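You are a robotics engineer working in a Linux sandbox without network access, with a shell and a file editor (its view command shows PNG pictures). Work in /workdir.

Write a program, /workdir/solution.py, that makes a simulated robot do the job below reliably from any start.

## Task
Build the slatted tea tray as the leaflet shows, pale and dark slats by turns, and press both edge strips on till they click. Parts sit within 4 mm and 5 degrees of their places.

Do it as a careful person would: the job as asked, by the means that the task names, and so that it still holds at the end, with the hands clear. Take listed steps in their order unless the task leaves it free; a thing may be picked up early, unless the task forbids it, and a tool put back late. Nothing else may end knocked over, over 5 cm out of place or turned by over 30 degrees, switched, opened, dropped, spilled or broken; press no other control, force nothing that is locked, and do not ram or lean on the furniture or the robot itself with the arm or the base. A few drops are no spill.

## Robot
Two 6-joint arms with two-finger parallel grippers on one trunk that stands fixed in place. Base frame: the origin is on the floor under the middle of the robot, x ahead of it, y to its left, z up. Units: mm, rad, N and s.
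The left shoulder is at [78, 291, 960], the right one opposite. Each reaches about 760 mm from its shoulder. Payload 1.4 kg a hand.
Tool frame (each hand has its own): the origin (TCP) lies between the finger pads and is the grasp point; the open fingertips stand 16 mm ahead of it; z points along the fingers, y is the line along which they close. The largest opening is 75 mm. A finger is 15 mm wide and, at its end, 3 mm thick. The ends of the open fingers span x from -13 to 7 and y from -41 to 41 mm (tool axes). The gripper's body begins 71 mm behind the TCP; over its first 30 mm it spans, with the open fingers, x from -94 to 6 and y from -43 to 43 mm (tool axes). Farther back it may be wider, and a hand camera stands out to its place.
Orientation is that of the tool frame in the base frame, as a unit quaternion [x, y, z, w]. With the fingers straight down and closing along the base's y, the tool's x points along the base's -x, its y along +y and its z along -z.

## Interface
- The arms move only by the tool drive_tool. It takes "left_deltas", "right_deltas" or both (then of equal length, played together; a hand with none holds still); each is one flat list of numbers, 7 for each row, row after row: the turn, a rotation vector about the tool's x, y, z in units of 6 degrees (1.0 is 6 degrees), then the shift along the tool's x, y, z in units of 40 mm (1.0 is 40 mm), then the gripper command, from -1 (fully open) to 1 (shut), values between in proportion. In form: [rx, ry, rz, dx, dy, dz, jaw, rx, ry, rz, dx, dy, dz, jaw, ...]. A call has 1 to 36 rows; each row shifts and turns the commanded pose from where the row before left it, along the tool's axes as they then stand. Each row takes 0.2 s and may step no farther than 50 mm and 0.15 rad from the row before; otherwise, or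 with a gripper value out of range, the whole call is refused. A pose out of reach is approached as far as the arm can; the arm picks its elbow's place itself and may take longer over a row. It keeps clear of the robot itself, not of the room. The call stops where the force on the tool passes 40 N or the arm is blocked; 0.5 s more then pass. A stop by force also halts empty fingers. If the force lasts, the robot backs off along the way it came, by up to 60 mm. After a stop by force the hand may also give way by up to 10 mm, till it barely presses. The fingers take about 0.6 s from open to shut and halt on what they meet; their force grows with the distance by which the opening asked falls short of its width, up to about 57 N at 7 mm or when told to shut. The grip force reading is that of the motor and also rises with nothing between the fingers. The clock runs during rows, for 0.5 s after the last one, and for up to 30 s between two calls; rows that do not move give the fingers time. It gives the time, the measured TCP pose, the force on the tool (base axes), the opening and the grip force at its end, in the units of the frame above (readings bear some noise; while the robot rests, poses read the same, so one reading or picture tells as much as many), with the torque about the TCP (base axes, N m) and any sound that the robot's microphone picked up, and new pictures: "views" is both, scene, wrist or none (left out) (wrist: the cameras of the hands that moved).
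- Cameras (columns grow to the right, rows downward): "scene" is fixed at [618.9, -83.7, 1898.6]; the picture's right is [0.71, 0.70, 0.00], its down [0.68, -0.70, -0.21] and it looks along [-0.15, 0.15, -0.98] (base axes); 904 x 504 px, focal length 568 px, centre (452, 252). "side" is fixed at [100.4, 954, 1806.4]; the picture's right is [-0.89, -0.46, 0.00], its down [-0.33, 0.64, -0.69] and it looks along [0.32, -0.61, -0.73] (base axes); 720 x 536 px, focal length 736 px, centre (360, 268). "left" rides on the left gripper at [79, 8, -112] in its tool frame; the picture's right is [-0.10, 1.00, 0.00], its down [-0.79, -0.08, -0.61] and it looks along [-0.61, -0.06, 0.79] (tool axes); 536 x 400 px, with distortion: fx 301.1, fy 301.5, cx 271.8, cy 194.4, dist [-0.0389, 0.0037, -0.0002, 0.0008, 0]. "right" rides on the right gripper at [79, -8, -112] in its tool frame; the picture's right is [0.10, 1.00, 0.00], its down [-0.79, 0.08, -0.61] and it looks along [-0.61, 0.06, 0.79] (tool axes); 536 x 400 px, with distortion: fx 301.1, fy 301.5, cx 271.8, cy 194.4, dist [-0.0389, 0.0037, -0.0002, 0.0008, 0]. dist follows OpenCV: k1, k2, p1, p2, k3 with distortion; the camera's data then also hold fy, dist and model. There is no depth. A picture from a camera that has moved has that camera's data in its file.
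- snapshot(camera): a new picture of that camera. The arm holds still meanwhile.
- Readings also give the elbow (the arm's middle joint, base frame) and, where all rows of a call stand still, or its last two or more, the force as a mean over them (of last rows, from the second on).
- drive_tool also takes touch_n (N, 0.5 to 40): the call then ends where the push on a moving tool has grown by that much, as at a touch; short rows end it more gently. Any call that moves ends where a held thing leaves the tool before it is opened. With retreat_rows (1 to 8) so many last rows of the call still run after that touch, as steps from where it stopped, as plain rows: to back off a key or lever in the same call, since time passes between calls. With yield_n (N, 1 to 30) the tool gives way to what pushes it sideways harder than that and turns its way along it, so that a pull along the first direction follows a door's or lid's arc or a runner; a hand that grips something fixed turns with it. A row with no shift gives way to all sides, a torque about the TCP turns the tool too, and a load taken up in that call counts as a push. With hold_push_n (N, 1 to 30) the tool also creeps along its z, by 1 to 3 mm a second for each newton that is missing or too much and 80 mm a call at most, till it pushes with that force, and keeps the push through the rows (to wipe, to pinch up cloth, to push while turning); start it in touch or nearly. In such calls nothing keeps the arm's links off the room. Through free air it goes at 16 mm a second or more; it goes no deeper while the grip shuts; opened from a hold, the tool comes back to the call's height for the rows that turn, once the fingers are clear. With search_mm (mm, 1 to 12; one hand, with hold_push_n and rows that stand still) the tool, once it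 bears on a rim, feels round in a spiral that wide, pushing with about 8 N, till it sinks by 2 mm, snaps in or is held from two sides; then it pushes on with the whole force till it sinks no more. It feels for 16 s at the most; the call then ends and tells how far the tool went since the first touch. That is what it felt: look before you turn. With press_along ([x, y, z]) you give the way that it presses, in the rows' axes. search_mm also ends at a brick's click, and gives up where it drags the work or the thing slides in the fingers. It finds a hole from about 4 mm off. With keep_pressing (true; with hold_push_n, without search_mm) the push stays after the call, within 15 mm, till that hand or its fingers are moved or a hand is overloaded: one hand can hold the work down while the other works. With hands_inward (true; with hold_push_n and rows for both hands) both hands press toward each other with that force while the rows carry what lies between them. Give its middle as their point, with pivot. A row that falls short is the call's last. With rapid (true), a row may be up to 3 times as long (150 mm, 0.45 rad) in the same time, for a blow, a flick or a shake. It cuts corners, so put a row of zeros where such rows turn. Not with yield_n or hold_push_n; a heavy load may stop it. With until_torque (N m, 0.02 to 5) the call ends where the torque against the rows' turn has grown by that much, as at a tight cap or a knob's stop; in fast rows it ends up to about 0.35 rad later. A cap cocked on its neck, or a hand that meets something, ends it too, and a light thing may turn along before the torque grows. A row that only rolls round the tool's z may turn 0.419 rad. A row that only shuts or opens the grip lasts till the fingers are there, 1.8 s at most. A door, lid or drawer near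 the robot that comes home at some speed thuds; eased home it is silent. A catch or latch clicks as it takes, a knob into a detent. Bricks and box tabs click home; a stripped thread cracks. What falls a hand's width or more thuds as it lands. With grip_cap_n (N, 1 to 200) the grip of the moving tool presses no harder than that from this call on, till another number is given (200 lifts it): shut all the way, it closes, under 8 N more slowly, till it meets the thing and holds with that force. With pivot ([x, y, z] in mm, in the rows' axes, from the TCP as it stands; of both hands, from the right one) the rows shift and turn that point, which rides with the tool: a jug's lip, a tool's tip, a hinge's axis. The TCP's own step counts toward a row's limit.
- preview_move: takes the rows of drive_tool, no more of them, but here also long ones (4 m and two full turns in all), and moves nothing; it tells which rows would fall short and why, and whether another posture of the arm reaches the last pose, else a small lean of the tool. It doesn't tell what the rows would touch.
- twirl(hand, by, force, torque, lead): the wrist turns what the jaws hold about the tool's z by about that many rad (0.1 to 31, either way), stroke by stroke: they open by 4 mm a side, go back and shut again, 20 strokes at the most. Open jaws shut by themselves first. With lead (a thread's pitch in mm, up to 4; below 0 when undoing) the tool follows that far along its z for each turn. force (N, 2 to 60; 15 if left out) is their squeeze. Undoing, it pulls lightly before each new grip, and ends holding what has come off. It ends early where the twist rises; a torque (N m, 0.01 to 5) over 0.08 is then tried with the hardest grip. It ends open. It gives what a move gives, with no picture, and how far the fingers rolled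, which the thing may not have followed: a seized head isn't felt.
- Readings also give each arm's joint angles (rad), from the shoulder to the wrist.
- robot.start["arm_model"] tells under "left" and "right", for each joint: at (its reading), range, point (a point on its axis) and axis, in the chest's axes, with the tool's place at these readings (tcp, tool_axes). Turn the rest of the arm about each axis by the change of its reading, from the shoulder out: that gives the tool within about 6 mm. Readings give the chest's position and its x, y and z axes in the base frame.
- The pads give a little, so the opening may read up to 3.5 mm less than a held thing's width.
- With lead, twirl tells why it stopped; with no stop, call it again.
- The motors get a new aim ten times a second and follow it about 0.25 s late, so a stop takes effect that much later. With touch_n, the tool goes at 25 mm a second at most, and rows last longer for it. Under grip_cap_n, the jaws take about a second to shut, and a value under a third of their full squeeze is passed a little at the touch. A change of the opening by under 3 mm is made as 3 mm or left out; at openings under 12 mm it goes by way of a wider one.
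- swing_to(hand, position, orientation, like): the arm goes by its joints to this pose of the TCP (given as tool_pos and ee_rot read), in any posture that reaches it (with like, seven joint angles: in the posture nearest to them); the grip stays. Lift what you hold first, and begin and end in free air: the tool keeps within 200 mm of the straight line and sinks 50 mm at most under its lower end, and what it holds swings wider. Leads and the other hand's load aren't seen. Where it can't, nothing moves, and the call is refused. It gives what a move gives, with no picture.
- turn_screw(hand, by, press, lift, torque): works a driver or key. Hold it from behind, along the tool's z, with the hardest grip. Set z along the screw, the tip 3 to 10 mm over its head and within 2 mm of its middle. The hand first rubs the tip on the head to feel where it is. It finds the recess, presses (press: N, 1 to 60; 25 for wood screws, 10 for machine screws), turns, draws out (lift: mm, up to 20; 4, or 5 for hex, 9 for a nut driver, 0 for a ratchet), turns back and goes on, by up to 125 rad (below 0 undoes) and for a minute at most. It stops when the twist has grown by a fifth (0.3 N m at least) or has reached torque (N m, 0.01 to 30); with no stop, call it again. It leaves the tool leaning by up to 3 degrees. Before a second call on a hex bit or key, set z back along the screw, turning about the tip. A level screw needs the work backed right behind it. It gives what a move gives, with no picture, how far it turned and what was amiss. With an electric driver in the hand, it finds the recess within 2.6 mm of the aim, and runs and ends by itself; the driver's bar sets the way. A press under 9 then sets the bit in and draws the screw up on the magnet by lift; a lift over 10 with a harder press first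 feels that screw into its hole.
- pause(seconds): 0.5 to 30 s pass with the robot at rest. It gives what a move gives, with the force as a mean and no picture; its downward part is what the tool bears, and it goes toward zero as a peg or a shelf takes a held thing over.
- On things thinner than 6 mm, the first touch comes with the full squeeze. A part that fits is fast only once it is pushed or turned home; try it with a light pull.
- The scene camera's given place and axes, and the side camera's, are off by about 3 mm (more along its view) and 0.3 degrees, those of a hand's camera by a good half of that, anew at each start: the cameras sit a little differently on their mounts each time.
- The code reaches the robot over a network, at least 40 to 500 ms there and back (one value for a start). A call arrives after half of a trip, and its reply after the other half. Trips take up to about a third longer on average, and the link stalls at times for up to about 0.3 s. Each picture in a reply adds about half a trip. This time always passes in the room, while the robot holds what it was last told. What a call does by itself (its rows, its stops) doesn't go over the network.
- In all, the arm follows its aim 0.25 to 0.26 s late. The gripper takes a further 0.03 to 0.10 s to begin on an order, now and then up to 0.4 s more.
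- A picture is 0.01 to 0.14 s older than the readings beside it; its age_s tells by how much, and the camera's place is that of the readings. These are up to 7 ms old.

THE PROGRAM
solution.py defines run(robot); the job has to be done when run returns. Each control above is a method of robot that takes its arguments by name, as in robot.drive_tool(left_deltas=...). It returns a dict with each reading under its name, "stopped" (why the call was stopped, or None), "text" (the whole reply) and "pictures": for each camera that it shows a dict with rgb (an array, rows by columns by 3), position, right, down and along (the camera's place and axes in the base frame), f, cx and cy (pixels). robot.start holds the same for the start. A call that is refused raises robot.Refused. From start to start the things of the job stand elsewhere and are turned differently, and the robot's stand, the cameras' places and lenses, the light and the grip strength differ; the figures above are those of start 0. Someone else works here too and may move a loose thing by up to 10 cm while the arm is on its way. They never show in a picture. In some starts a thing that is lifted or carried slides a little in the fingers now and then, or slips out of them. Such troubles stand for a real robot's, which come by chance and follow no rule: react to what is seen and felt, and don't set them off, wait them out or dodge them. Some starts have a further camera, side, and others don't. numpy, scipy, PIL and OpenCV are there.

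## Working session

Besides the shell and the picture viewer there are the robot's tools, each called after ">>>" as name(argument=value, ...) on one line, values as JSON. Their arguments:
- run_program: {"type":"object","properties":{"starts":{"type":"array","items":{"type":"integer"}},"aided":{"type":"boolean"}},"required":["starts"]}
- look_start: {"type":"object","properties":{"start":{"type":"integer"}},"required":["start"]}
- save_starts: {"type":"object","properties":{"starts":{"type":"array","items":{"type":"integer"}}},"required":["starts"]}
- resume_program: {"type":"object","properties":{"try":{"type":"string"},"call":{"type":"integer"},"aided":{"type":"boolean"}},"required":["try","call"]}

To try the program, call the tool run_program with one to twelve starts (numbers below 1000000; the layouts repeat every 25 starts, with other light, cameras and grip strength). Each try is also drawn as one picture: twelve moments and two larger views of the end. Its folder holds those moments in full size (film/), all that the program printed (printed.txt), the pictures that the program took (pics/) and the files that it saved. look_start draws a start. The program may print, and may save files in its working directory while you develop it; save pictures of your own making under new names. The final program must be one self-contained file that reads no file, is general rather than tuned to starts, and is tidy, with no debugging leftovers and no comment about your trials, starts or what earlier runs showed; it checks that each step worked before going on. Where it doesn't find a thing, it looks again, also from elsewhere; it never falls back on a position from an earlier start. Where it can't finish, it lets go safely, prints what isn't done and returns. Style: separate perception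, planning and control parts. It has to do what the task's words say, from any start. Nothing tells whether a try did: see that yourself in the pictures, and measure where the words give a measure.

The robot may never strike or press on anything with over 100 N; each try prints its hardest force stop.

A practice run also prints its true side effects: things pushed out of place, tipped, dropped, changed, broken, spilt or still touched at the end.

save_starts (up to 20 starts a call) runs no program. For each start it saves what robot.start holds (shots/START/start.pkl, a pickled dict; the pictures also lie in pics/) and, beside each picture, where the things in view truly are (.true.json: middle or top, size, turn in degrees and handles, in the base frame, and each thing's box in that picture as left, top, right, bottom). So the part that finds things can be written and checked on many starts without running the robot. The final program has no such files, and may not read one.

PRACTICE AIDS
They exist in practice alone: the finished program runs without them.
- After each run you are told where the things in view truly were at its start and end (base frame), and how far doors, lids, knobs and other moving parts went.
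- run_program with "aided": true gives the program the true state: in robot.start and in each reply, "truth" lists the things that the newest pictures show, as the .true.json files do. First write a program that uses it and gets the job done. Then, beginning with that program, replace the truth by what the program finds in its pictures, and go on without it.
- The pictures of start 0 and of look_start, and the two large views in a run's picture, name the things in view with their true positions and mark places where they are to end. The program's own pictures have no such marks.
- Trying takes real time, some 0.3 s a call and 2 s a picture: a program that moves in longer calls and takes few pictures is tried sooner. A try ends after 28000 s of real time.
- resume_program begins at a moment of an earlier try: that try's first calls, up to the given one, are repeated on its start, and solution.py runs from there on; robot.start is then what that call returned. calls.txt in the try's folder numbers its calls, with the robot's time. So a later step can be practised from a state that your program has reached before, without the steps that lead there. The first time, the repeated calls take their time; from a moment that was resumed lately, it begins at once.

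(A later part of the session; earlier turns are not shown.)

```bash
cd /workdir; ls; ls src dev; wc -l src/*; cat src/a_head.py src/b_models.py
```

```text
a.png
b.png
dev
m0.png
m1.png
m2.png
pics
runs
shots
solution.py
src
src_old
start0
truth_all.txt
dev:
b
base.py
build.py
crop.py
ed.py
err1.py
explore_head.py
fing.py
geo1.pkl
geo1.py
geo2.pkl
geo2.py
kin0.py
lay.py
lib.py
mkres.py
mont.py
replay.py
shapefit.py
show.sh
state.py
summ.py
test_survey.py
top.py
tour.pkl
tour.py
tourfit.py
trace.py
x1.py
x_fric.py
x_press.py
zoom.py

src:
a_head.py
b_models.py
c_fit.py
d_survey.py
e_kinematics.py
f_world.py
g_plan.py
h_control.py
i_job.py
  162 src/a_head.py
  156 src/b_models.py
  311 src/c_fit.py
  134 src/d_survey.py
  137 src/e_kinematics.py
  265 src/f_world.py
  395 src/g_plan.py
  167 src/h_control.py
  388 src/i_job.py
 2115 total
"""Builds the slatted tea tray with two arms.

Parts of this file: geometry, the kit's and the robot's models, perception, planning, control
and the job itself. Lengths are in mm and poses are 4 x 4 matrices in the base frame.
"""
import functools
import itertools
from dataclasses import dataclass

import cv2
import numpy as np
from scipy.spatial import ConvexHull
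from scipy.spatial.transform import Rotation

# ======================================================================================
# Geometry
# ======================================================================================

DEG = np.pi / 180
UP = np.array([0.0, 0.0, 1.0])


def rotation(vector):
    return cv2.Rodrigues(np.asarray(vector, float))[0]


def rotation_vector(matrix):
    return Rotation.from_matrix(matrix).as_rotvec()


def pose(position=(0, 0, 0), axes=None):
    matrix = np.eye(4)
    matrix[:3, 3] = position
    if axes is not None:
        matrix[:3, :3] = axes
    return matrix


def flat_pose(x, y, z, yaw=0.0):
    return pose((x, y, z), rotation((0, 0, yaw)))


def inverse(matrix):
    return pose(-matrix[:3, :3].T @ matrix[:3, 3], matrix[:3, :3].T)


def transform(matrix, points):
    return np.asarray(points) @ matrix[:3, :3].T + matrix[:3, 3]


def step_pose(step):
    """The pose for six numbers: a shift and a rotation vector."""
    return pose(step[:3], rotation(step[3:]))


def step_between(start, end):
    """The shift and rotation vector from one pose to another, in the first one's axes."""
    relative = inverse(start) @ end
    return np.r_[relative[:3, 3], rotation_vector(relative[:3, :3])]


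def shifted(matrix, shift):
    return pose(matrix[:3, 3] + shift, matrix[:3, :3])


def blend(start, end, share):
    return start @ step_pose(step_between(start, end) * share)


def yaw_of(matrix):
    return np.arctan2(matrix[1, 0], matrix[0, 0])


def wrap(angle, period=2 * np.pi):
    return (angle + period / 2) % period - period / 2


def unit(vectors):
    return vectors / np.maximum(np.linalg.norm(vectors, axis=-1, keepdims=True), 1e-9)


def spread(shift, turn_deg):
    """Six standard deviations, from those of the shift and of the turn."""
    return np.r_[np.ones(3) * shift, np.ones(3) * turn_deg * DEG]


class Solid:
    """A convex piece of one material."""

    def __init__(self, corners, material):
        self.corners = np.asarray(corners, float)
        self.material = material
        self.hull = ConvexHull(self.corners)
        self.planes = np.unique(np.round(self.hull.equations, 5) + 0.0, axis=0)

    def depth(self, points):
        """Roughly how far the points lie outside; below zero inside."""
        return (points @ self.planes[:, :3].T + self.planes[:, 3]).max(axis=-1)

    def edges(self):
        """Each edge's two ends and the normals of its two faces."""
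        normals = self.hull.equations[:, :3]
        for face, corners in enumerate(self.hull.simplices):
            for k, other in enumerate(self.hull.neighbors[face]):
                if face < other and normals[face] @ normals[other] < 0.999:
                    start, end = self.corners[np.delete(corners, k)]
                    yield start, end, normals[face], normals[other]

    def hit(self, origin, rays):
        """Where rays from one origin enter (inf for a miss), and the normal there."""
        slope = rays @ self.planes[:, :3].T
        slope[np.abs(slope) < 1e-9] = 1e-9
        reach = -(self.planes[:, :3] @ origin + self.planes[:, 3]) / slope
        entries = np.where(slope < 0, reach, -np.inf)
        face, entry = entries.argmax(axis=1), entries.max(axis=1)
        leave = np.where(slope > 0, reach, np.inf).min(axis=1)
        return np.where((entry < leave) & (entry > 0), entry, np.inf), self.planes[face, :3]


def box(xs, ys, zs, material):
    return Solid(list(itertools.product(xs, ys, zs)), material)


def ring(x, y, z, radius, count):
    angles = (np.arange(count) + 0.5) * 2 * np.pi / count
    return np.c_[x + radius * np.cos(angles), y + radius * np.sin(angles), np.full(count, z)]


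class Shape:
    """A union of solids, with points along its edges that can be sought in pictures."""

    def __init__(self, solids, spacing=None):
        self.solids = solids
        corners = np.vstack([solid.corners for solid in solids])
        self.low, self.high = corners.min(axis=0), corners.max(axis=0)
        self.bounds = box(*zip(self.low - 0.1, self.high + 0.1), None)
        self.points = np.zeros((0, 3))
        if spacing:
            self._sample_edges(spacing)

    def _sample_edges(self, spacing):
        found = []
        for solid in self.solids:
            for start, end, first, second in solid.edges():
                length = np.linalg.norm(end - start)
                if length < 1.0:
                    continue
                count = int(np.ceil(length / spacing))
                along = (end - start) / length
                points = start + np.outer((np.arange(count) + 0.5) / count, end - start)
                bare = np.ones(count, bool)
                for normal, other in ((first, second), (second, first)):
                    probes = points + 0.1 * (normal - unit(other - normal * (other @ normal)))
                    for neighbour in self.solids:
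                        if neighbour is not solid and neighbour.material == solid.material:
                            bare &= neighbour.depth(probes) > 0
                found += [np.r_[point, along * length / count, first, second] for point in points[bare]]
        found = np.array(found)
        self.points, self.tangents, self.first_faces, self.second_faces = np.split(found, 4, axis=1)

    def depth(self, points):
        return np.min([solid.depth(points) for solid in self.solids], axis=0)


# ======================================================================================
# Models of the kit. A part's origin is the middle of its underside, x runs along it.
# ======================================================================================

TABLE, PALE, DARK, WALNUT, BLACK, BRASS, HOLE, OTHER = range(8)
COLOURS = np.array([(215, 207, 185), (222, 178, 108), (140, 85, 58), (112, 74, 62), (52, 52, 57),
                    (165, 122, 35), (35, 22, 16), (58, 58, 58)], float)
SIDES = (-1, 1)

TABLE_Z = 740.0
FEET_Z, FLOOR_Z, POCKET_Z, WALL_Z, PEG_Z = 3.2, 12.0, 35.5, 60.6, 70.2
INNER_X, INNER_Y = 136.4, 71.2
POCKET_Y, POCKET_HALF, POCKET_END = 40.0, 6.7, 144.4
PEG_X, PEG_Y = 120.0, 76.0
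NOTCH_PITCH, NOTCH_HALF, NOTCH_Z = 37.0, 12.6, 12.8


def both_ways(half):
    return -half, half


def frame_shape():
    solids = [box(both_ways(150), both_ways(91), (FEET_Z, FLOOR_Z), WALNUT)]
    inner, outer = POCKET_Y - POCKET_HALF, POCKET_Y + POCKET_HALF
    for side in SIDES:
        solids += [box(both_ways(150), (side * INNER_Y, side * 91), (FLOOR_Z, WALL_Z), WALNUT),
                   box((side * INNER_X, side * 150), both_ways(INNER_Y), (FLOOR_Z, POCKET_Z), WALNUT),
                   box((side * POCKET_END, side * 150), both_ways(INNER_Y), (POCKET_Z, WALL_Z), WALNUT)]
        solids += [box((side * INNER_X, side * POCKET_END), span, (POCKET_Z, WALL_Z), WALNUT)
                   for span in ((-INNER_Y, -outer), both_ways(inner), (outer, INNER_Y))]
        for end in SIDES:
            rings = [ring(end * PEG_X, side * PEG_Y, z, radius, 8)
                     for z, radius in ((WALL_Z, 3.0), (WALL_Z + 6.5, 3.0), (PEG_Z, 1.5))]
            solids.append(Solid(np.vstack(rings), BRASS))
    return Shape(solids, 4.0)


def pan_shape():
    """A black tub with a rib for a handle. Only its outer edges show."""
    corners = [(end * (134 - inset - a), side * (69 - inset - b), z) for end in SIDES for side in SIDES
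               for inset, z in ((5, 0), (-0.2, 21.5)) for a, b in ((0, 7), (2, 2), (7, 0))]
    return Shape([Solid(corners, BLACK)], 4.0)


def bearer_shape():
    solids = [box(both_ways(143), both_ways(6), (0, NOTCH_Z), PALE)]
    for tooth in range(-4, 4):
        start, end = tooth * NOTCH_PITCH + NOTCH_HALF, (tooth + 1) * NOTCH_PITCH - NOTCH_HALF
        foot = (start if tooth > -4 else -143, end if tooth < 3 else 143)
        top = (start + 1.8 if tooth > -4 else -143, end - 1.8 if tooth < 3 else 143)
        solids.append(Solid([(x, side * 6, z) for side in SIDES
                             for span, z in ((foot, NOTCH_Z), (foot, 18), (top, 20.3)) for x in span], PALE))
    return Shape(solids, 3.0)


def slat_shape(material):
    return Shape([box(both_ways(69.5), both_ways(12), (0, 12), material)], 3.0)


def strip_shape():
    holes = [Solid(np.vstack([ring(end * PEG_X, 0, z, 3.8, 10) for z in (-0.05, 12.05)]), HOLE) for end in SIDES]
    return Shape([box(both_ways(150), both_ways(15), (0, 12), WALNUT)] + holes, 4.0)


@dataclass(eq=False)
class Kind:
    """One sort of part: its shape, how it is held and where it goes in the frame."""

    name: str
    shape: Shape
    count: int
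    grip_width: float = 0.0
    grip_range: float = 0.0     # how far from the middle it may be held
    tips_z: float = 0.5         # of the fingertips over its underside
    most_pitch: float = 30 * DEG
    bearing: float = 0.0        # from its middle to the two points that have to find their way in
    entry_z: float = WALL_Z     # of its underside in the frame, where these may catch
    end_room: float = 2.4       # how far it may be shifted lengthwise to let one end in first
    rest_z: float = 0.0         # over its place, where it lies when let go
    leeway: float = 3.7         # how much higher it may seem, and still be in
    places: tuple = ()

    @property
    def size(self):
        return self.shape.high - self.shape.low

    @property
    def material(self):
        return self.shape.solids[0].material


def slat_kind(name, material, notches):
    places = tuple(flat_pose(notch * NOTCH_PITCH, 0, POCKET_Z + NOTCH_Z, 90 * DEG) for notch in notches)
    return Kind(name, slat_shape(material), len(places), 24, 20, bearing=69.5, places=places)


FRAME = Kind("frame", frame_shape(), 1)
PAN = Kind("drip pan", pan_shape(), 1, 10, 24, tips_z=3, most_pitch=25 * DEG, bearing=134, entry_z=WALL_Z - 19.5,
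           leeway=14, places=(flat_pose(0, 0, FLOOR_Z),))
BEARER = Kind("bearer", bearer_shape(), 2, 12, 56, bearing=143, end_room=2.0, leeway=7,
              places=tuple(flat_pose(0, side * POCKET_Y, POCKET_Z) for side in SIDES))
PALE_SLAT = slat_kind("pale slat", PALE, (-3, -1, 1, 3))
DARK_SLAT = slat_kind("dark slat", DARK, (-2, 0, 2))
STRIP = Kind("edge strip", strip_shape(), 2, 30, 60, bearing=PEG_X, entry_z=PEG_Z, end_room=0, rest_z=1.2, leeway=4,
             places=tuple(flat_pose(0, side * PEG_Y, WALL_Z) for side in SIDES))
KINDS = (FRAME, PAN, STRIP, BEARER, PALE_SLAT, DARK_SLAT)
LEAFLET_ORDER = (PAN, BEARER, PALE_SLAT, DARK_SLAT, STRIP)


# ======================================================================================
# Models of the hand, in the tool frame
# ======================================================================================

TIP = np.array([0.0, 0.0, 16.0])
FINGER_SECTIONS = ((16, -8, 7, 3), (-15, -26, 7, 7.5), (-55, -54, 7, 23), (-72, -66, 7, 23))


def finger_shape(side, margin):
    """A finger whose pad lies in the plane y = 0. A section is its z, back, front and thickness."""
    rims = [[(x, side * y, z + margin) for x in (back - margin, front + margin) for y in (-margin, thick + margin)]
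            for z, back, front, thick in FINGER_SECTIONS]
    return Shape([Solid(lower + upper, OTHER) for lower, upper in zip(rims, rims[1:])])


FINGERS = {side: finger_shape(side, 1.2) for side in SIDES}
PALM = Shape([box((-95, 8), both_ways(44), (-105, -62), OTHER), box((-78, -10), both_ways(34), (-200, -105), OTHER)])
CAMERA_MOUNT = Shape([box((62, 108), both_ways(24), (-146, -103), OTHER),
                      box((-10, 80), both_ways(14), (-160, -128), OTHER)])


BODY_POINTS = np.array([*itertools.product(np.linspace(-94, 8, 6), np.linspace(-43, 43, 5), (-71, -101)),
                        *((x, y, z) for x, z in ((68, -120), (90, -104), (108, -127)) for y in (-20, 0, 20))])


@functools.lru_cache(None)
def hand_points(opening):
    """Points all over the hand's surface, to test its clearance."""
    rims = np.array([[(x, side * (opening / 2 + y), z) for side in SIDES for x in np.linspace(back, front, 4)
                      for y in (0, thick)] for z, back, front, thick in FINGER_SECTIONS])
    return np.vstack([np.linspace(lower, upper, 5).reshape(-1, 3) for lower, upper in zip(rims, rims[1:])]
                     + [BODY_POINTS])


DOWN = np.diag([-1.0, 1.0, -1.0])


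def hand_axes(yaw, pitch=0.0, roll=0.0):
    """Fingers down and closing across the yaw; the pitch leans them along it, the roll to its left."""
    return rotation((0, 0, yaw)) @ rotation((roll, 0, 0)) @ rotation((0, -pitch, 0)) @ DOWN


def hand_angles(axes):
    yaw, roll, back = Rotation.from_matrix(axes @ DOWN).as_euler("ZXY")
    return yaw, -back, roll
```

```bash
cd /workdir; cat src/i_job.py
```

```text
# ======================================================================================
# Control: the hands' skills
# ======================================================================================

class Worker:
    """Carries out plans, looking before and after each step."""

    def __init__(self, robot):
        self.robot, self.world = robot, World(robot.start)
        self.arms = {hand: Arm(robot, hand) for hand in self.world.hands}

    def other(self, hand):
        return next(each for each in self.world.hands if each is not hand)

    def look(self, *hands, lengthwise=None):
        return self.world.look({hand: self.arms[hand].picture() for hand in hands}, lengthwise)

    def look_for(self, part, *hands):
        """Looks, and makes sure that the part is where it is thought to be."""
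        if not (self.look(*hands, lengthwise=None if part.kind is FRAME else part) and self.world.sees(part)):
            if part.state == LOOSE:
                part.lose()
            raise Mishap(f"the {part.kind.name} is not where it was")

    def go(self, hand, tool):
        if np.linalg.norm((hand.pose - tool)[:3, 3]) > 25:
            self.arms[hand].travel(tool)

    def park(self, hand):
        self.go(hand, park_pose(hand))

    def approach(self, hand, tool, watch=None):
        """Goes over a pose, after the other hand has made way; that one may watch from a pose."""
        other = self.other(hand)

        def crowded(own, others):
            return hand.side * (own[1, 3] - others[1, 3]) < 200 and np.linalg.norm((own - others)[:2, 3]) < 330

        if watch is not None:
            self.arms[other].set_opening(75)
        if watch is not None and not crowded(hand.pose, watch):
            self.go(other, watch)
        elif crowded(tool, other.pose):
            self.park(other)
        self.arms[hand].travel(tool)
        if watch is not None:
            self.go(other, watch)

    def survey(self):
        """Finds all that lies loose: with the fixed cameras, and what these miss with the hands' own."""
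        world = self.world
        for hand in world.hands:
            self.park(hand)
        for name in world.cameras:
            if name == "scene" or world.those(LOST):
                world.survey(world.fixed_view(name, self.robot.snapshot(camera=name)["pictures"][name]))
        if world.those(LOST):
            self.look_round()
        world.trust_unmoved()

    def look_round(self):
        """Each hand looks over its half of the table, which also calibrates it."""
        world = self.world
        for hand in world.hands:
            self.arms[hand].set_opening(75)
            for tool in lookout_poses(world, hand):
                self.arms[hand].travel(tool)
                picture = self.arms[hand].picture()
                if world.look({hand: picture}) and world.those(LOST):
                    world.survey(world.hand_view(hand, picture))
            self.park(hand)

    def recover(self):
        """Frees both hands after a mishap, and finds out how things stand."""
        for hand, arm in self.arms.items():
            arm.relax()
            if not hand.load and arm.jaw > 0.9 and hand.opening > 4:
                arm.open_to(hand.opening + 12)
            arm.rise()
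        for hand in self.world.hands:
            if hand.load:
                self.put_down(hand)
        self.survey()

    def put_down(self, hand):
        where = plan_put_down(self.world, hand)
        if where is None:
            raise Mishap(f"there is no room to lay the {hand.load.kind.name} down")
        self.lay_down(hand, where)

    def take(self, part, stance):
        hand, kind = stance.grasp.hand, part.kind
        arm = self.arms[hand]
        part.node.local = stance.where

        def tool(rise=0.0):
            return shifted(part.pose @ stance.grasp.tool, rise * UP)

        arm.set_opening(stance.opening)
        self.approach(hand, tool())
        self.look_for(part, hand)
        arm.slide(tool(kind.size[2] + 8), rests=1)
        self.look_for(part, hand)
        arm.settle(tool(kind.size[2] + 8), 1.5, 1.0 * DEG)
        arm.slide(tool(4), pace=8)
        arm.settle(tool(4), 2.0, 1.2 * DEG, tries=2, upright=0.7)
        if part.pose[2, 3] < TABLE_Z + 4:
            self._touch_down(hand, tool(), on_table=kind is not PAN)
        if hand.pose[2, 3] > tool(7)[2, 3]:
            part.lose()
            raise Mishap(f"the fingers did not get down round the {kind.name}")
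        arm.open_to(0)
        if abs(hand.opening - kind.grip_width) > 4:
            part.lose()
            raise Mishap(f"the fingers did not close on the {kind.name}")
        hand.take_load(part)

    def _touch_down(self, hand, tool, on_table):
        """Lowers the fingertips till they rest lightly on what is under them."""
        arm = self.arms[hand]
        arm.trim[2] = -3.5
        arm.slide(shifted(tool, -6 * UP), pace=6)
        if on_table and abs(hand.tips_height()) < 6:
            hand.tips_on_table()
        arm.ease()

    def tool_for(self, hand, where):
        """The tool's pose that has its load at a pose."""
        return where @ inverse(hand.load.node.local)

    def let_go(self, hand, opening):
        part, hand.load = hand.load, None
        self.arms[hand].open_to(opening)
        return part

    def lay_down(self, hand, where):
        """Sets the load on the table, or on what lies there, and lets go."""
        arm, part = self.arms[hand], hand.load
        self.approach(hand, self.tool_for(hand, where))
        self.look(hand, lengthwise=part)
        arm.slide(self.tool_for(hand, shifted(where, 8 * UP)))
        arm.settle(self.tool_for(hand, shifted(where, 8 * UP)), 1.5, 0.7 * DEG)
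        arm.slide(self.tool_for(hand, shifted(where, -2.5 * UP)), pace=5)
        rest = flat_pose(*part.pose[:2, 3], where[2, 3], yaw_of(part.pose))
        self.let_go(hand, part.kind.grip_width + 10).put(LOOSE, rest, lying(3, 2))
        arm.rise()
        self.look_for(part, hand)

    def carry_out(self, transfer):
        hand = transfer.take.grasp.hand
        self.take(transfer.part, transfer.take)
        if transfer.place is None:
            self.lay_down(hand, transfer.leave.where)
        else:
            self.seat(hand, transfer)

    def seat(self, hand, transfer):
        """Lines the load up over its place in the frame, works it in, and lets go."""
        world, arm, part, watcher = self.world, self.arms[hand], hand.load, self.other(hand)
        fitting = Fitting(world, part, transfer.place, transfer.leave.where)
        self.approach(hand, fitting.tool(fitting.hover()), watch_pose(watcher, fitting.pose[:3, 3]))
        for _ in range(4):
            self._line_up(hand, fitting)
            if self._work_in(arm, fitting):
                self._look_at_load(hand)
                if fitting.is_in():
                    break
            arm.slide(fitting.tool(fitting.hover(28)), pace=8)
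        else:
            raise Mishap(f"the {part.kind.name} does not go in")
        arm.ease()
        rest = shifted(fitting.pose, part.kind.rest_z * UP)
        self.let_go(hand, transfer.leave.opening).put(SEATED, rest, spread((1.5, 1.0, 2.0), (1.5, 1.0, 0.7)), world.frame.node)
        part.place = transfer.place
        arm.rise()
        self.look_for(part, hand, watcher)

    def _look_at_load(self, hand):
        part, frame = hand.load, self.world.frame
        if not (self.look(hand, self.other(hand), lengthwise=part) and self.world.sees(frame)):
            frame.lose()
            raise Mishap("the frame is not where it was")
        if not self.world.sees(part):
            raise Mishap(f"the {part.kind.name} has shifted in the fingers")

    def _line_up(self, hand, fitting):
        """Comes down over the place, and steers till both hands' cameras show the load in line."""
        arm, hover = self.arms[hand], fitting.hover()

        def in_line(tolerance):
            miss = fitting.offsets() - hover
            return (np.abs(miss[:, :2]) < tolerance).all() and miss[:, 2].mean() < 3 and np.ptp(miss[:, 2]) < 3

        self._look_at_load(hand)
        tool = fitting.tool(fitting.hover(-fitting.hover(0)[0, 2]))
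        if hand.room(tool) < 4 or clearance(self.world, tool, hand.opening) < -2:
            raise Mishap(f"the {fitting.kind.name} lies askew in the fingers")
        for _ in range(3):
            for _ in range(3):
                if not in_line(1.0):
                    arm.steer(fitting.tool(hover))
                if arm.lag > 12:
                    raise Mishap(f"something is in the way of the {fitting.kind.name}")
            self._look_at_load(hand)
            if in_line(2.5):
                break

    def _work_in(self, arm, fitting):
        """Lands the load lightly, again and again, till both ends are in and down. Tells whether they are."""
        search, misses = (0, 0, 1.2, -1.2, 2.4, -2.4), 0
        for _ in range(18):
            start, goal, doubtful = fitting.next_landing(search[misses])
            ends_in, height = fitting.inside().sum(), fitting.heights().max()

            def got_on():
                return fitting.inside().sum() > ends_in if ends_in < 2 else fitting.heights().max() < height - 4

            if misses or (ends_in < 2 and (fitting.heights() < start[:, 2] - 3)[doubtful].any()):
                arm.slide(shifted(fitting.tool(start), 9 * UP), pace=8)
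            arm.slide(fitting.tool(goal), pace=5)
            if fitting.is_down() and (not got_on() or fitting.heights().max() < fitting.kind.rest_z + 1.5):
                return True
            landed = fitting.offsets()
            arm.trim += 0.6 * miss_between(fitting.tool(landed), fitting.tool(np.c_[goal[:, :2], landed[:, 2]]))
            if not got_on():
                arm.follow([fitting.tool(offsets) for offsets in fitting.sweep(goal, doubtful)])
            misses = 0 if got_on() else misses + 1
            if misses == len(search):
                break
        return False

    def pull_frame(self, goal):
        """Grips a long wall of the frame and slides it over the table to the goal."""
        world, frame = self.world, self.world.frame
        plan = plan_pull(world, goal)
        if plan is None:
            raise Mishap("no hand reaches the frame")
        hand, grip = plan
        arm = self.arms[hand]
        arm.set_opening(40)
        self.approach(hand, frame.pose @ grip)
        self.look_for(frame, hand)
        arm.slide(frame.pose @ grip, pace=10)
        arm.settle(frame.pose @ grip, 2.5, 1.5 * DEG, tries=2)
        arm.open_to(0)
        if abs(hand.opening - (91 - INNER_Y)) > 4:
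            raise Mishap("the fingers did not close on the frame's wall")
        held = inverse(hand.pose) @ frame.pose
        arm.slide(goal @ grip, pace=6)
        arm.settle(goal @ grip, 6.0, 2 * DEG, tries=2, upright=4, gain=0.9)
        arm.relax()
        reached = hand.pose @ held
        frame.put(LOOSE, flat_pose(*reached[:2, 3], TABLE_Z, yaw_of(reached)), lying(5, 3))
        arm.open_to(36)
        arm.rise()
        self.look_for(frame, hand)

    def hook(self, part):
        """Draws a part nearer with the shut fingertips."""
        push = plan_hook(self.world, part)
        if push is None:
            raise Mishap(f"one {part.kind.name} is out of reach")
        hand = push.hand
        arm = self.arms[hand]
        arm.set_opening(0)
        self.approach(hand, push.tool)
        for rise in (35, 18):
            self.look_for(part, hand)
            push = plan_hook(self.world, part) or push
            arm.slide(shifted(push.tool, rise * UP), pace=8, rests=2)
        arm.settle(shifted(push.tool, 18 * UP), 2.0, 1.5 * DEG)
        arm.slide(shifted(push.tool, -2 * UP), pace=5, rests=1)
        arm.slide(shifted(push.tool, push.shift - 2 * UP), pace=7)
        part.lose()
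        arm.slide(shifted(hand.pose, -6 * unit(push.shift) + 25 * UP))
        self.survey()

    def press_strip(self, part):
        """Presses on the middle of the strip, harder and harder, till it clicks home."""
        spot = np.array([0, 0, STRIP.size[2]])
        push = plan_press(self.world, transform(part.pose, spot))
        if push is None:
            raise Mishap("no hand reaches the edge strip")
        arm = self.arms[push.hand]
        arm.set_opening(0)
        self.approach(push.hand, push.tool)
        self.look_for(self.world.frame, push.hand)
        outward = unit((part.pose - self.world.frame.pose)[:3, 3] * (1, 1, 0))
        tool = fingertips_at(transform(part.pose, spot) + 3 * outward, push.tool[:3, :3])
        arm.slide(shifted(tool, 8 * UP))
        arm.settle(shifted(tool, 8 * UP), 2.0, 1.5 * DEG)
        for depth in range(18, 76, 5):
            arm.slide(shifted(tool, -depth * UP), pace=4)
            done = part.clicked or np.linalg.norm(arm.force) > 34
            part.clicked |= "snap" in arm.heard or "click" in arm.heard
            if done:
                break
        arm.slide(shifted(tool, 18 * UP), pace=10)
        arm.rise()
        if not part.clicked:
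            raise Mishap("the edge strip did not click")


# ======================================================================================
# The job
# ======================================================================================

class Job:
    MOST_STEPS, MOST_MISHAPS = 120, 30

    def __init__(self, robot):
        self.worker = Worker(robot)
        self.world = self.worker.world
        self.pulls = 0

    def open_places(self, kind):
        filled = [part.place for part in self.world.those(SEATED, kind)]
        return [place for place in range(kind.count) if place not in filled]

    def make_room(self):
        """One step toward having the frame where the hands reach all of it. Tells whether one was needed."""
        world, worker = self.world, self.worker
        if world.frame.pose[0, 3] < 480 or self.pulls >= 3:
            return False
        strips = sorted(world.those(LOOSE, STRIP), key=lambda part: (part.pose[2, 3] > TABLE_Z + 6, part.pose[0, 3]))
        front = front_spot(world, strips)
        for strip in strips if front is not None else ():
            if strip.pose[0, 3] > front[0, 3] + 10:
                spot = front if strip is strips[0] else shifted(strips[0].pose, STRIP.size[2] * UP)
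                transfer = plan_move(world, strip, spot)
                if transfer:
                    worker.carry_out(transfer)
                    return True
        goal = frame_spot(world)
        if goal[0, 3] > world.frame.pose[0, 3] - 20:
            return False
        self.pulls += 1
        worker.pull_frame(goal)
        return True

    def advance(self, kind):
        """One step toward having a further part of this kind in the frame."""
        world, places = self.world, self.open_places(kind)
        parts = sorted(uncovered(world, world.those(LOOSE, kind)), key=lambda part: part.pose[0, 3])
        if not parts:
            raise Mishap(f"one {kind.name} is not to be seen")
        transfer = plan_direct(world, kind, places) or plan_relay(world, parts[0], places)
        if transfer is None:
            self.worker.hook(parts[0])
            return
        self.worker.carry_out(transfer)

    def step(self):
        """Does the next thing. Tells whether there was one."""
        if self.world.frame.state == LOST:
            raise Mishap("the frame is not to be seen")
        kinds = [kind for kind in LEAFLET_ORDER if self.open_places(kind)]
        unpressed = [part for part in self.world.those(SEATED, STRIP) if not part.clicked]
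        if unpressed and kinds in ([], [STRIP]):
            self.worker.press_strip(unpressed[0])
        elif kinds and not self.make_room():
            self.advance(kinds[0])
        return bool(kinds or unpressed)

    def do(self):
        self.worker.survey()
        self.worker.look_round()
        mishaps, upset = 0, False
        for _ in range(self.MOST_STEPS):
            try:
                if upset:
                    self.worker.recover()
                upset = False
                if not self.step():
                    break
            except Mishap as mishap:
                print(f"Setback: {mishap}")
                mishaps, upset = mishaps + 1, True
                if mishaps > self.MOST_MISHAPS:
                    break
        for hand in self.world.hands:
            self.worker.park(hand)


def run(robot):
    Job(robot).do()
```

```bash
cd /workdir; cat src/f_world.py src/h_control.py
```

```text
# ======================================================================================
# Perception: what is known of the parts and the hands
# ======================================================================================

LOST, LOOSE, HELD, SEATED = "lost", "loose", "held", "seated"


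def lying(shift, turn_deg):
    """The spread of a part that lies flat."""
    return spread((shift, shift, 0.05), (0.02, 0.02, turn_deg))


USUAL_SPREAD = {LOOSE: lying(0.8, 0.5), HELD: spread((0.4, 0.1, 0.3), (0.2, 0.4, 0.1)),
                SEATED: spread((0.6, 0.4, 0.3), (0.4, 0.2, 0.2))}
NEW_GRIP_SPREAD = spread((1.2, 1.2, 0.8), (1.0, 1.0, 0.6))
SLID_GRIP_SPREAD = spread((4.0, 0.3, 4.0), (0.6, 4.0, 0.3))


class Part(Body):
    def __init__(self, kind):
        super().__init__(kind.shape, Node(pose()))
        self.kind, self.state, self.sigma = kind, LOST, None
        self.place = None           # its number among the kind's places, once it is seated
        self.match = None           # the share of its edges found in the last look, if it was in view
        self.ends_match = None      # the same for the edges across it
        self.maybe_unmoved = False  # it is lost, but no picture has shown it gone
        self.clicked = False

    def put(self, state, where, sigma, parent=None):
        self.state, self.sigma, self.node.parent = state, sigma, parent
        self.node.expect(where if parent is None else inverse(parent.pose) @ where, sigma)

    def lose(self):
        """It is no longer known where the part is; its pose is where it was last."""
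        self.maybe_unmoved, self.place = self.state == LOOSE, None
        self.put(LOST, self.pose, None)

    def footprint(self, where=None):
        return fill_hull(transform(self.pose if where is None else where, self.shape.bounds.corners))


class Hand:
    def __init__(self, name, start):
        self.name, self.side = name, 1 if name == "left" else -1
        self.kinematics = Kinematics(start["arm_model"][name], np.array(start["chest position"]))
        reading = self.reading_in(start)
        self.calibration = Calibration(self.kinematics, reading)
        self.opening = start[name + "_opening"]
        self.node = Node(reading)
        self.mount = inverse(reading) @ camera_pose(start["pictures"][name])
        self.camera = Node(self.mount, parent=self.node)
        self.load, self.grip_is_new = None, False

    def reading_in(self, reply):
        return pose(reply[self.name + "_tool_pos"], Rotation.from_quat(reply[self.name + "_ee_rot"]).as_matrix())

    def note(self, reading):
        self.calibration.follow(reading)
        self.node.local = self.calibration.true_pose(reading)

    @property
    def reading(self):
        return self.calibration.reading

    @property
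    def pose(self):
        return self.node.pose

    def take_load(self, part):
        """The fingers have shut on a part, which they centre and square."""
        held = inverse(self.pose) @ part.pose
        along, across = unit(held[:3, 0] * (1, 0, 1)), np.array([0, np.sign(held[1, 1]), 0])
        held = pose(held[:3, 3] * (1, 0, 1), np.c_[along, across, np.cross(along, across)])
        part.put(HELD, self.pose @ held, NEW_GRIP_SPREAD, self.node)
        self.load, self.grip_is_new = part, True

    def drop_load(self):
        self.load.lose()
        self.load = None

    def _move_tool(self, shift):
        """The fingers lie by this shift from where they were thought to, as seen from the camera."""
        for node in [self.camera] + ([self.load.node] if self.load else []):
            node.local = pose(-shift) @ node.local
        self.calibration.move_tool(shift)
        self.note(self.reading)

    def centre_on_load(self):
        """A held part lies midway between the pads, which tells how far aside the camera truly sits."""
        aside = inverse(self.load.node.local)[1, 3] * -self.load.node.local[1, 1]
        self._move_tool(np.array([0, 0.6 * aside, 0]))
        self.grip_is_new = False

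    def tips_height(self):
        return transform(self.pose, hand_points(0))[:, 2].min() - TABLE_Z

    def tips_on_table(self):
        """The fingertips touch the table, which tells how far ahead of the camera they truly are."""
        self._move_tool(np.array([0, 0, 0.6 * np.clip(self.tips_height() + 0.7, -3, 3)]))

    def room(self, tool):
        """How much reach the arm has to spare at a true pose."""
        return self.kinematics.solve(self.calibration.reading_for(tool, 2))[1]


class World:
    LEAST_POINTS = 14
    GOOD_MATCH = 0.55

    def __init__(self, start):
        self.hands = [Hand(name, start) for name in ("left", "right")]
        self.parts = [Part(kind) for kind in KINDS for _ in range(kind.count)]
        self.frame = self.parts[0]
        self.cameras = {name: Node(camera_pose(picture), spread((3, 3, 5), 0.3))
                        for name, picture in start["pictures"].items() if name in ("scene", "side")}
        self.table = self.foreign = self.ground = None

    def those(self, state, kind=None):
        return [part for part in self.parts if part.state == state and kind in (None, part.kind)]

    def known(self):
        unknown = (LOST, SEATED) if self.frame.state == LOST else (LOST,)
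        return [part for part in self.parts if part.state not in unknown]

    def _screens(self, viewer):
        return [body for hand in self.hands for body in hand_bodies(hand.node, hand.opening, hand is viewer)]

    def fixed_view(self, name, picture):
        return View(picture, self.cameras[name], self._screens(None), self.ground)

    def hand_view(self, hand, picture):
        return View(picture, hand.camera, self._screens(hand), self.ground)

    def free_distance(self, ignore=()):
        """For each cell of the table, the distance to the nearest thing on it."""
        taken = self.foreign.copy()
        for part in self.those(LOOSE):
            if part not in ignore:
                taken |= part.footprint()
        return distance_inside(~taken)

    def survey(self, view):
        """Notes which parts one view shows gone, and seeks all lost parts in it."""
        top = TopView(view)
        table = top.table_top() if self.table is None else self.table
        for part in self.parts:
            if (part.state == LOOSE or part.state == LOST and part.maybe_unmoved) and top.shows_gone(part):
                part.lose()
                part.maybe_unmoved = False
        fresh = []
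        for kind in KINDS:
            lost = self.those(LOST, kind)
            materials = (WALNUT, PALE, BLACK) if kind is FRAME and self.those(SEATED) else (kind.material,)
            for part, where in zip(lost, top.find(kind, len(lost), self.known(), table, materials) if lost else ()):
                yaw = yaw_of(part.pose) + wrap(yaw_of(where) - yaw_of(part.pose), np.pi)
                part.put(LOOSE, flat_pose(*where[:3, 3], yaw), lying(5, 3))
                fresh.append(part)
        if fresh:
            self._refine(view, fresh)
        if self.table is None:
            self._map_table(TopView(view))

    def trust_unmoved(self):
        """Parts that are found nowhere else, and that no view shows gone, still lie where they lay."""
        for part in self.those(LOST):
            if part.maybe_unmoved:
                part.put(LOOSE, part.pose, lying(3, 2))

    def _refine(self, view, fresh):
        nodes = [part.node for part in fresh]
        if self.table is not None and view.node.parent is None:
            nodes.append(view.node)
        fit([view], self.known(), self.known(), nodes, ((6, 4), (3, 2)))
        for part in fresh:
            part.sigma = lying(2, 1.5)

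    def _map_table(self, top):
        self.table = top.table_top()
        explained = np.any([grown(top.silhouette(part, 0.0), 12) for part in self.known()] + [top.bare], axis=0)
        self.foreign = grown(distance_inside(~explained & (distance_inside(self.table) > 12)) > 5, 8)
        self.ground = (distance_inside(self.table) > 6) & ~self.foreign

    def look(self, pictures, lengthwise=None):
        """Fits the hands and the parts to the hand cameras' pictures. Tells whether they fitted."""
        parts = self.known()
        for part in parts:
            part.node.expect(part.node.local, part.sigma)
        views = {hand: self.hand_view(hand, picture) for hand, picture in pictures.items()}
        for hand in views:
            hand.calibration.expect(hand.node)
        for hand, view in views.items():
            self._aim_roughly(hand, view)
        nodes = [hand.node for hand in views] + [part.node for part in parts]
        outlines = fit(views.values(), parts, parts, nodes, ((10, 6), (4, 2.5)))
        if lengthwise:
            shift = length_search(lengthwise, [each for each in outlines if each.body is lengthwise], 16)
            if shift:
                lengthwise.node.expect(lengthwise.node.local @ pose((shift, 0, 0)), lengthwise.sigma)
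        for hand in views:
            if hand.load:
                self._follow_slide(hand.load, views.values())
        outlines = fit(views.values(), parts, parts, nodes, ((2.5, 2),))
        return self._accept(views, outlines)

    def _follow_slide(self, part, views):
        """Moves a held part in the plane of the pads, if the pictures clearly fit better that way."""
        node = part.node
        prior, grip = node.mean, node.local

        def trial(start, sigma, reaches):
            node.expect(start, sigma)
            return self._match(fit(views, [part], self.known(), [node], reaches)) or 0.0, node.local

        match = trial(grip, part.sigma, ((2,),))[0]
        pads, trials = pose(TIP * 0.7), []
        for turn, out in itertools.product(sorted(range(-28, 29, 4), key=abs), (0, 6)) if match < 0.7 else ():
            start = pads @ step_pose(np.array([0, 0, out, 0, turn * DEG, 0])) @ inverse(pads) @ grip
            trials.append(trial(start, SLID_GRIP_SPREAD, ((12, 8), (5, 2))))
        best, slid = max(trials, key=lambda each: each[0], default=(0.0, None))
        if best > max(match + 0.15, self.GOOD_MATCH):
            node.expect(slid, NEW_GRIP_SPREAD)
        else:
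            node.expect(prior, part.sigma)
            node.local = grip

    def _aim_roughly(self, hand, view):
        """Turns a hand whose pose is still vague till the picture roughly fits."""
        sigma = np.sqrt(np.diag(hand.node.covariance))
        reach = min(2.5 * np.hypot(sigma[:3].max() / 170, sigma[3:].max()), 10 * DEG)
        parts = self.known()
        outlines = outlines_of([view], [part for part in parts if part.state != HELD], parts)
        if reach > 2 * DEG and sum(map(len, outlines)) > self.LEAST_POINTS:
            steps = int(min(2.5 * sigma[3:].max() / (2 * DEG), 3))
            turn = slide_search(view, outlines, reach, np.arange(-steps, steps + 1) * 2 * DEG)
            hand.node.local = hand.camera.pose @ turn @ inverse(hand.camera.local)

    def _match(self, outlines, ends_only=False):
        found, count = sum((outline.support(ends_only) for outline in outlines), np.zeros(2))
        return found / count if count >= self.LEAST_POINTS / (2 if ends_only else 1) else None

    def _accept(self, views, outlines):
        fitted = True
        for hand, view in views.items():
            match = self._match([each for each in outlines if each.view is view and each.body.state != HELD])
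            if match is not None and match > 0.45:
                hand.calibration.learn(hand.node)
            else:
                hand.node.local, fitted = hand.node.mean, False
        for part in self.known():
            own = [outline for outline in outlines if outline.body is part]
            part.match, part.ends_match = self._match(own), self._match(own, ends_only=True)
            if fitted and self.sees(part):
                seen = np.sqrt(np.diag(part.node.covariance))
                part.sigma = np.maximum(seen, USUAL_SPREAD[part.state])
            else:
                part.node.local = part.node.mean
        for hand in views:
            if fitted and hand.load and hand.grip_is_new and self.sees(hand.load):
                hand.centre_on_load()
        return fitted

    def sees(self, part):
        return part.match is not None and part.match > self.GOOD_MATCH


# ======================================================================================
# Control: moving one arm
# ======================================================================================

class Mishap(Exception):
    """A step did not turn out as it should."""


def eased(count):
    """Shares of a way, for a move that starts and ends gently."""
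    shares = np.arange(1, count + 1) / count
    return shares * shares * (3 - 2 * shares)


def miss_between(actual, wanted):
    """The shift and the turn, in base axes, from one pose to another."""
    return np.r_[wanted[:3, 3] - actual[:3, 3], rotation_vector(wanted[:3, :3] @ actual[:3, :3].T)]


def nudged(matrix, miss):
    return pose(matrix[:3, 3] + miss[:3], rotation(miss[3:]) @ matrix[:3, :3])


class Arm:
    """Moves a hand to true poses. The trim makes up for what friction and load keep it short by."""

    def __init__(self, robot, hand):
        self.robot, self.hand = robot, hand
        self.command, self.trim, self.jaw = hand.reading, np.zeros(6), -1.0
        self.force, self.heard = np.zeros(3), ""

    def drive(self, commands, rests=0):
        """Sends the commanded pose through these, and then rests so many rows."""
        rows = []
        for command in commands:
            step = step_between(self.command, command)
            count = int(max(np.linalg.norm(step[:3]) / 46, np.linalg.norm(step[3:]) / 0.14)) + 1
            for _ in range(count):
                step = step_between(self.command, command) / count
                rows.append([*step[3:] / (6 * DEG), *step[:3] / 40, self.jaw])
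                self.command, count = self.command @ step_pose(step), count - 1
        rows += [[0] * 6 + [self.jaw]] * rests
        self.heard = ""
        for first in range(0, len(rows), 36):
            deltas = [float(number) for row in rows[first:first + 36] for number in row]
            self._check(self.robot.drive_tool(**{self.hand.name + "_deltas": deltas}, views="none"))

    def _check(self, reply):
        hand = self.hand
        hand.note(hand.reading_in(reply))
        hand.opening, self.force = reply[hand.name + "_opening"], np.array(reply[hand.name + "_wrist_force"])
        self.heard += str(reply.get("heard") or "")
        trouble = reply["stopped"] or ("out of reach" if "out of reach" in reply["text"] else None)
        if trouble:
            self.command, self.trim = hand.reading, np.zeros(6)
        if hand.load and ("left the tool" in reply["text"] or hand.opening < hand.load.kind.grip_width - 5):
            trouble = f"the {hand.load.kind.name} slipped out"
            hand.drop_load()
        if trouble:
            raise Mishap(f"{hand.name} arm: {trouble}")

    def set_opening(self, opening):
        """The fingers go there with the next move."""
        self.jaw = float(np.clip(1 - opening / 37.5, -1, 1))

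    def open_to(self, opening):
        self.set_opening(opening)
        self.drive([], rests=3)

    def _reachable(self, command):
        command = self.hand.kinematics.within_reach(command, 0.5)
        if command is None:
            raise Mishap(f"the {self.hand.name} arm cannot reach")
        return command

    def _command_for(self, tool):
        return self._reachable(nudged(self.hand.calibration.reading_for(tool), self.trim))

    def _line(self, start, end, pace):
        step = step_between(start, end)
        count = int(np.ceil(max(np.linalg.norm(step[:3]) / pace, np.linalg.norm(step[3:]) / 0.06, 1)))
        return [self._reachable(blend(start, end, share)) for share in eased(count + (count > 1))]

    def slide(self, tool, pace=12.0, rests=0):
        """Goes in a straight line, at so many mm a row."""
        self.drive(self._line(self.command, self._command_for(tool), pace), rests)

    def _raised(self, tool):
        """The pose, lifted if need be till the hand and its load clear all that is on the table."""
        points = hand_points(0)
        if self.hand.load:
            points = np.vstack([points, transform(self.hand.load.node.local, self.hand.load.shape.bounds.corners)])
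        return shifted(tool, max(0, CLEAR_Z - transform(tool, points)[:, 2].min()) * UP)

    def rise(self):
        self.slide(self._raised(self.hand.pose), pace=16)

    def travel(self, tool):
        """Rises, and swings over to a pose, or to over it if it lies low."""
        kinematics, calibration = self.hand.kinematics, self.hand.calibration
        commands = []
        if self._raised(self.hand.pose)[2, 3] > self.hand.pose[2, 3] + 4:
            commands = self._line(self.command, self._command_for(self._raised(self.hand.pose)), 16)
        self.trim = np.zeros(6)
        goal = kinematics.within_reach(calibration.reading_for(self._raised(tool)), 7)
        if goal is None:
            raise Mishap(f"the {self.hand.name} arm cannot reach")
        start, end = kinematics.polar(commands[-1] if commands else self.command), kinematics.polar(goal)
        way = np.abs(end - start)
        count = int(max(np.linalg.norm(way[:3] * (500, 1, 1)) / 28, np.linalg.norm(way[3:]) / 0.085)) + 3
        commands += [self._reachable(kinematics.from_polar(*(start + share * (end - start)))) for share in eased(count)]
        self.drive(commands, rests=1)
        miss = miss_between(self.hand.reading, self.command)
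        if np.linalg.norm(miss[:3]) > 11 or np.linalg.norm(miss[3:]) > 2 * DEG:
            self.command = self.hand.reading

    def settle(self, tool, shift=1.0, turn=0.4 * DEG, tries=4, upright=2.0, gain=0.8):
        """Trims the command till the hand is at the pose. Height and tilt count less by upright."""
        for attempt in range(tries + 1):
            miss = miss_between(self.hand.pose, tool)
            weighed = miss / (1, 1, upright, upright, upright, 1)
            if np.linalg.norm(weighed[:3]) < shift and np.linalg.norm(weighed[3:]) < turn:
                return True
            if attempt < tries:
                self.drive(self._line(self.command, self._reachable(nudged(self.command, gain * miss)), 10))
                self.trim = miss_between(self.hand.calibration.reading_for(tool), self.command)
        return False

    @property
    def lag(self):
        """How far the hand stands over its command."""
        return self.hand.reading[2, 3] - self.command[2, 3]

    def steer(self, tool):
        """Trims toward a pose that lies no higher than the hand, without ever drawing the command up."""
        miss = 0.7 * miss_between(self.hand.pose, tool)
        miss[2] = min(miss[2] * 1.2, 0)
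        self.drive(self._line(self.command, self._reachable(nudged(self.command, miss)), 5))
        self.trim = miss_between(self.hand.reading, self.command)
        self.trim[2] = np.clip(self.trim[2], -4.5, -2)

    def follow(self, tools):
        """Goes through these poses, one a row."""
        self.drive([self._command_for(tool) for tool in tools])

    def ease(self):
        """Takes the push off a hand that has been lowered onto something."""
        self.drive([shifted(self.command, max(0, self.lag - 4) * UP)])

    def relax(self):
        """Brings the command back to where the hand is, so that it stops pushing."""
        self.trim = np.zeros(6)
        self.drive(self._line(self.command, self.hand.reading, 10))

    def picture(self):
        """A picture of the hand's camera, once the arm is still."""
        hand = self.hand
        for _ in range(4):
            picture = self.robot.snapshot(camera=hand.name)["pictures"][hand.name]
            reading = camera_pose(picture) @ inverse(hand.mount)
            moved = np.linalg.norm((reading - hand.reading)[:3, 3])
            hand.note(reading)
            if moved < 1.0:
                break
        return picture
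```

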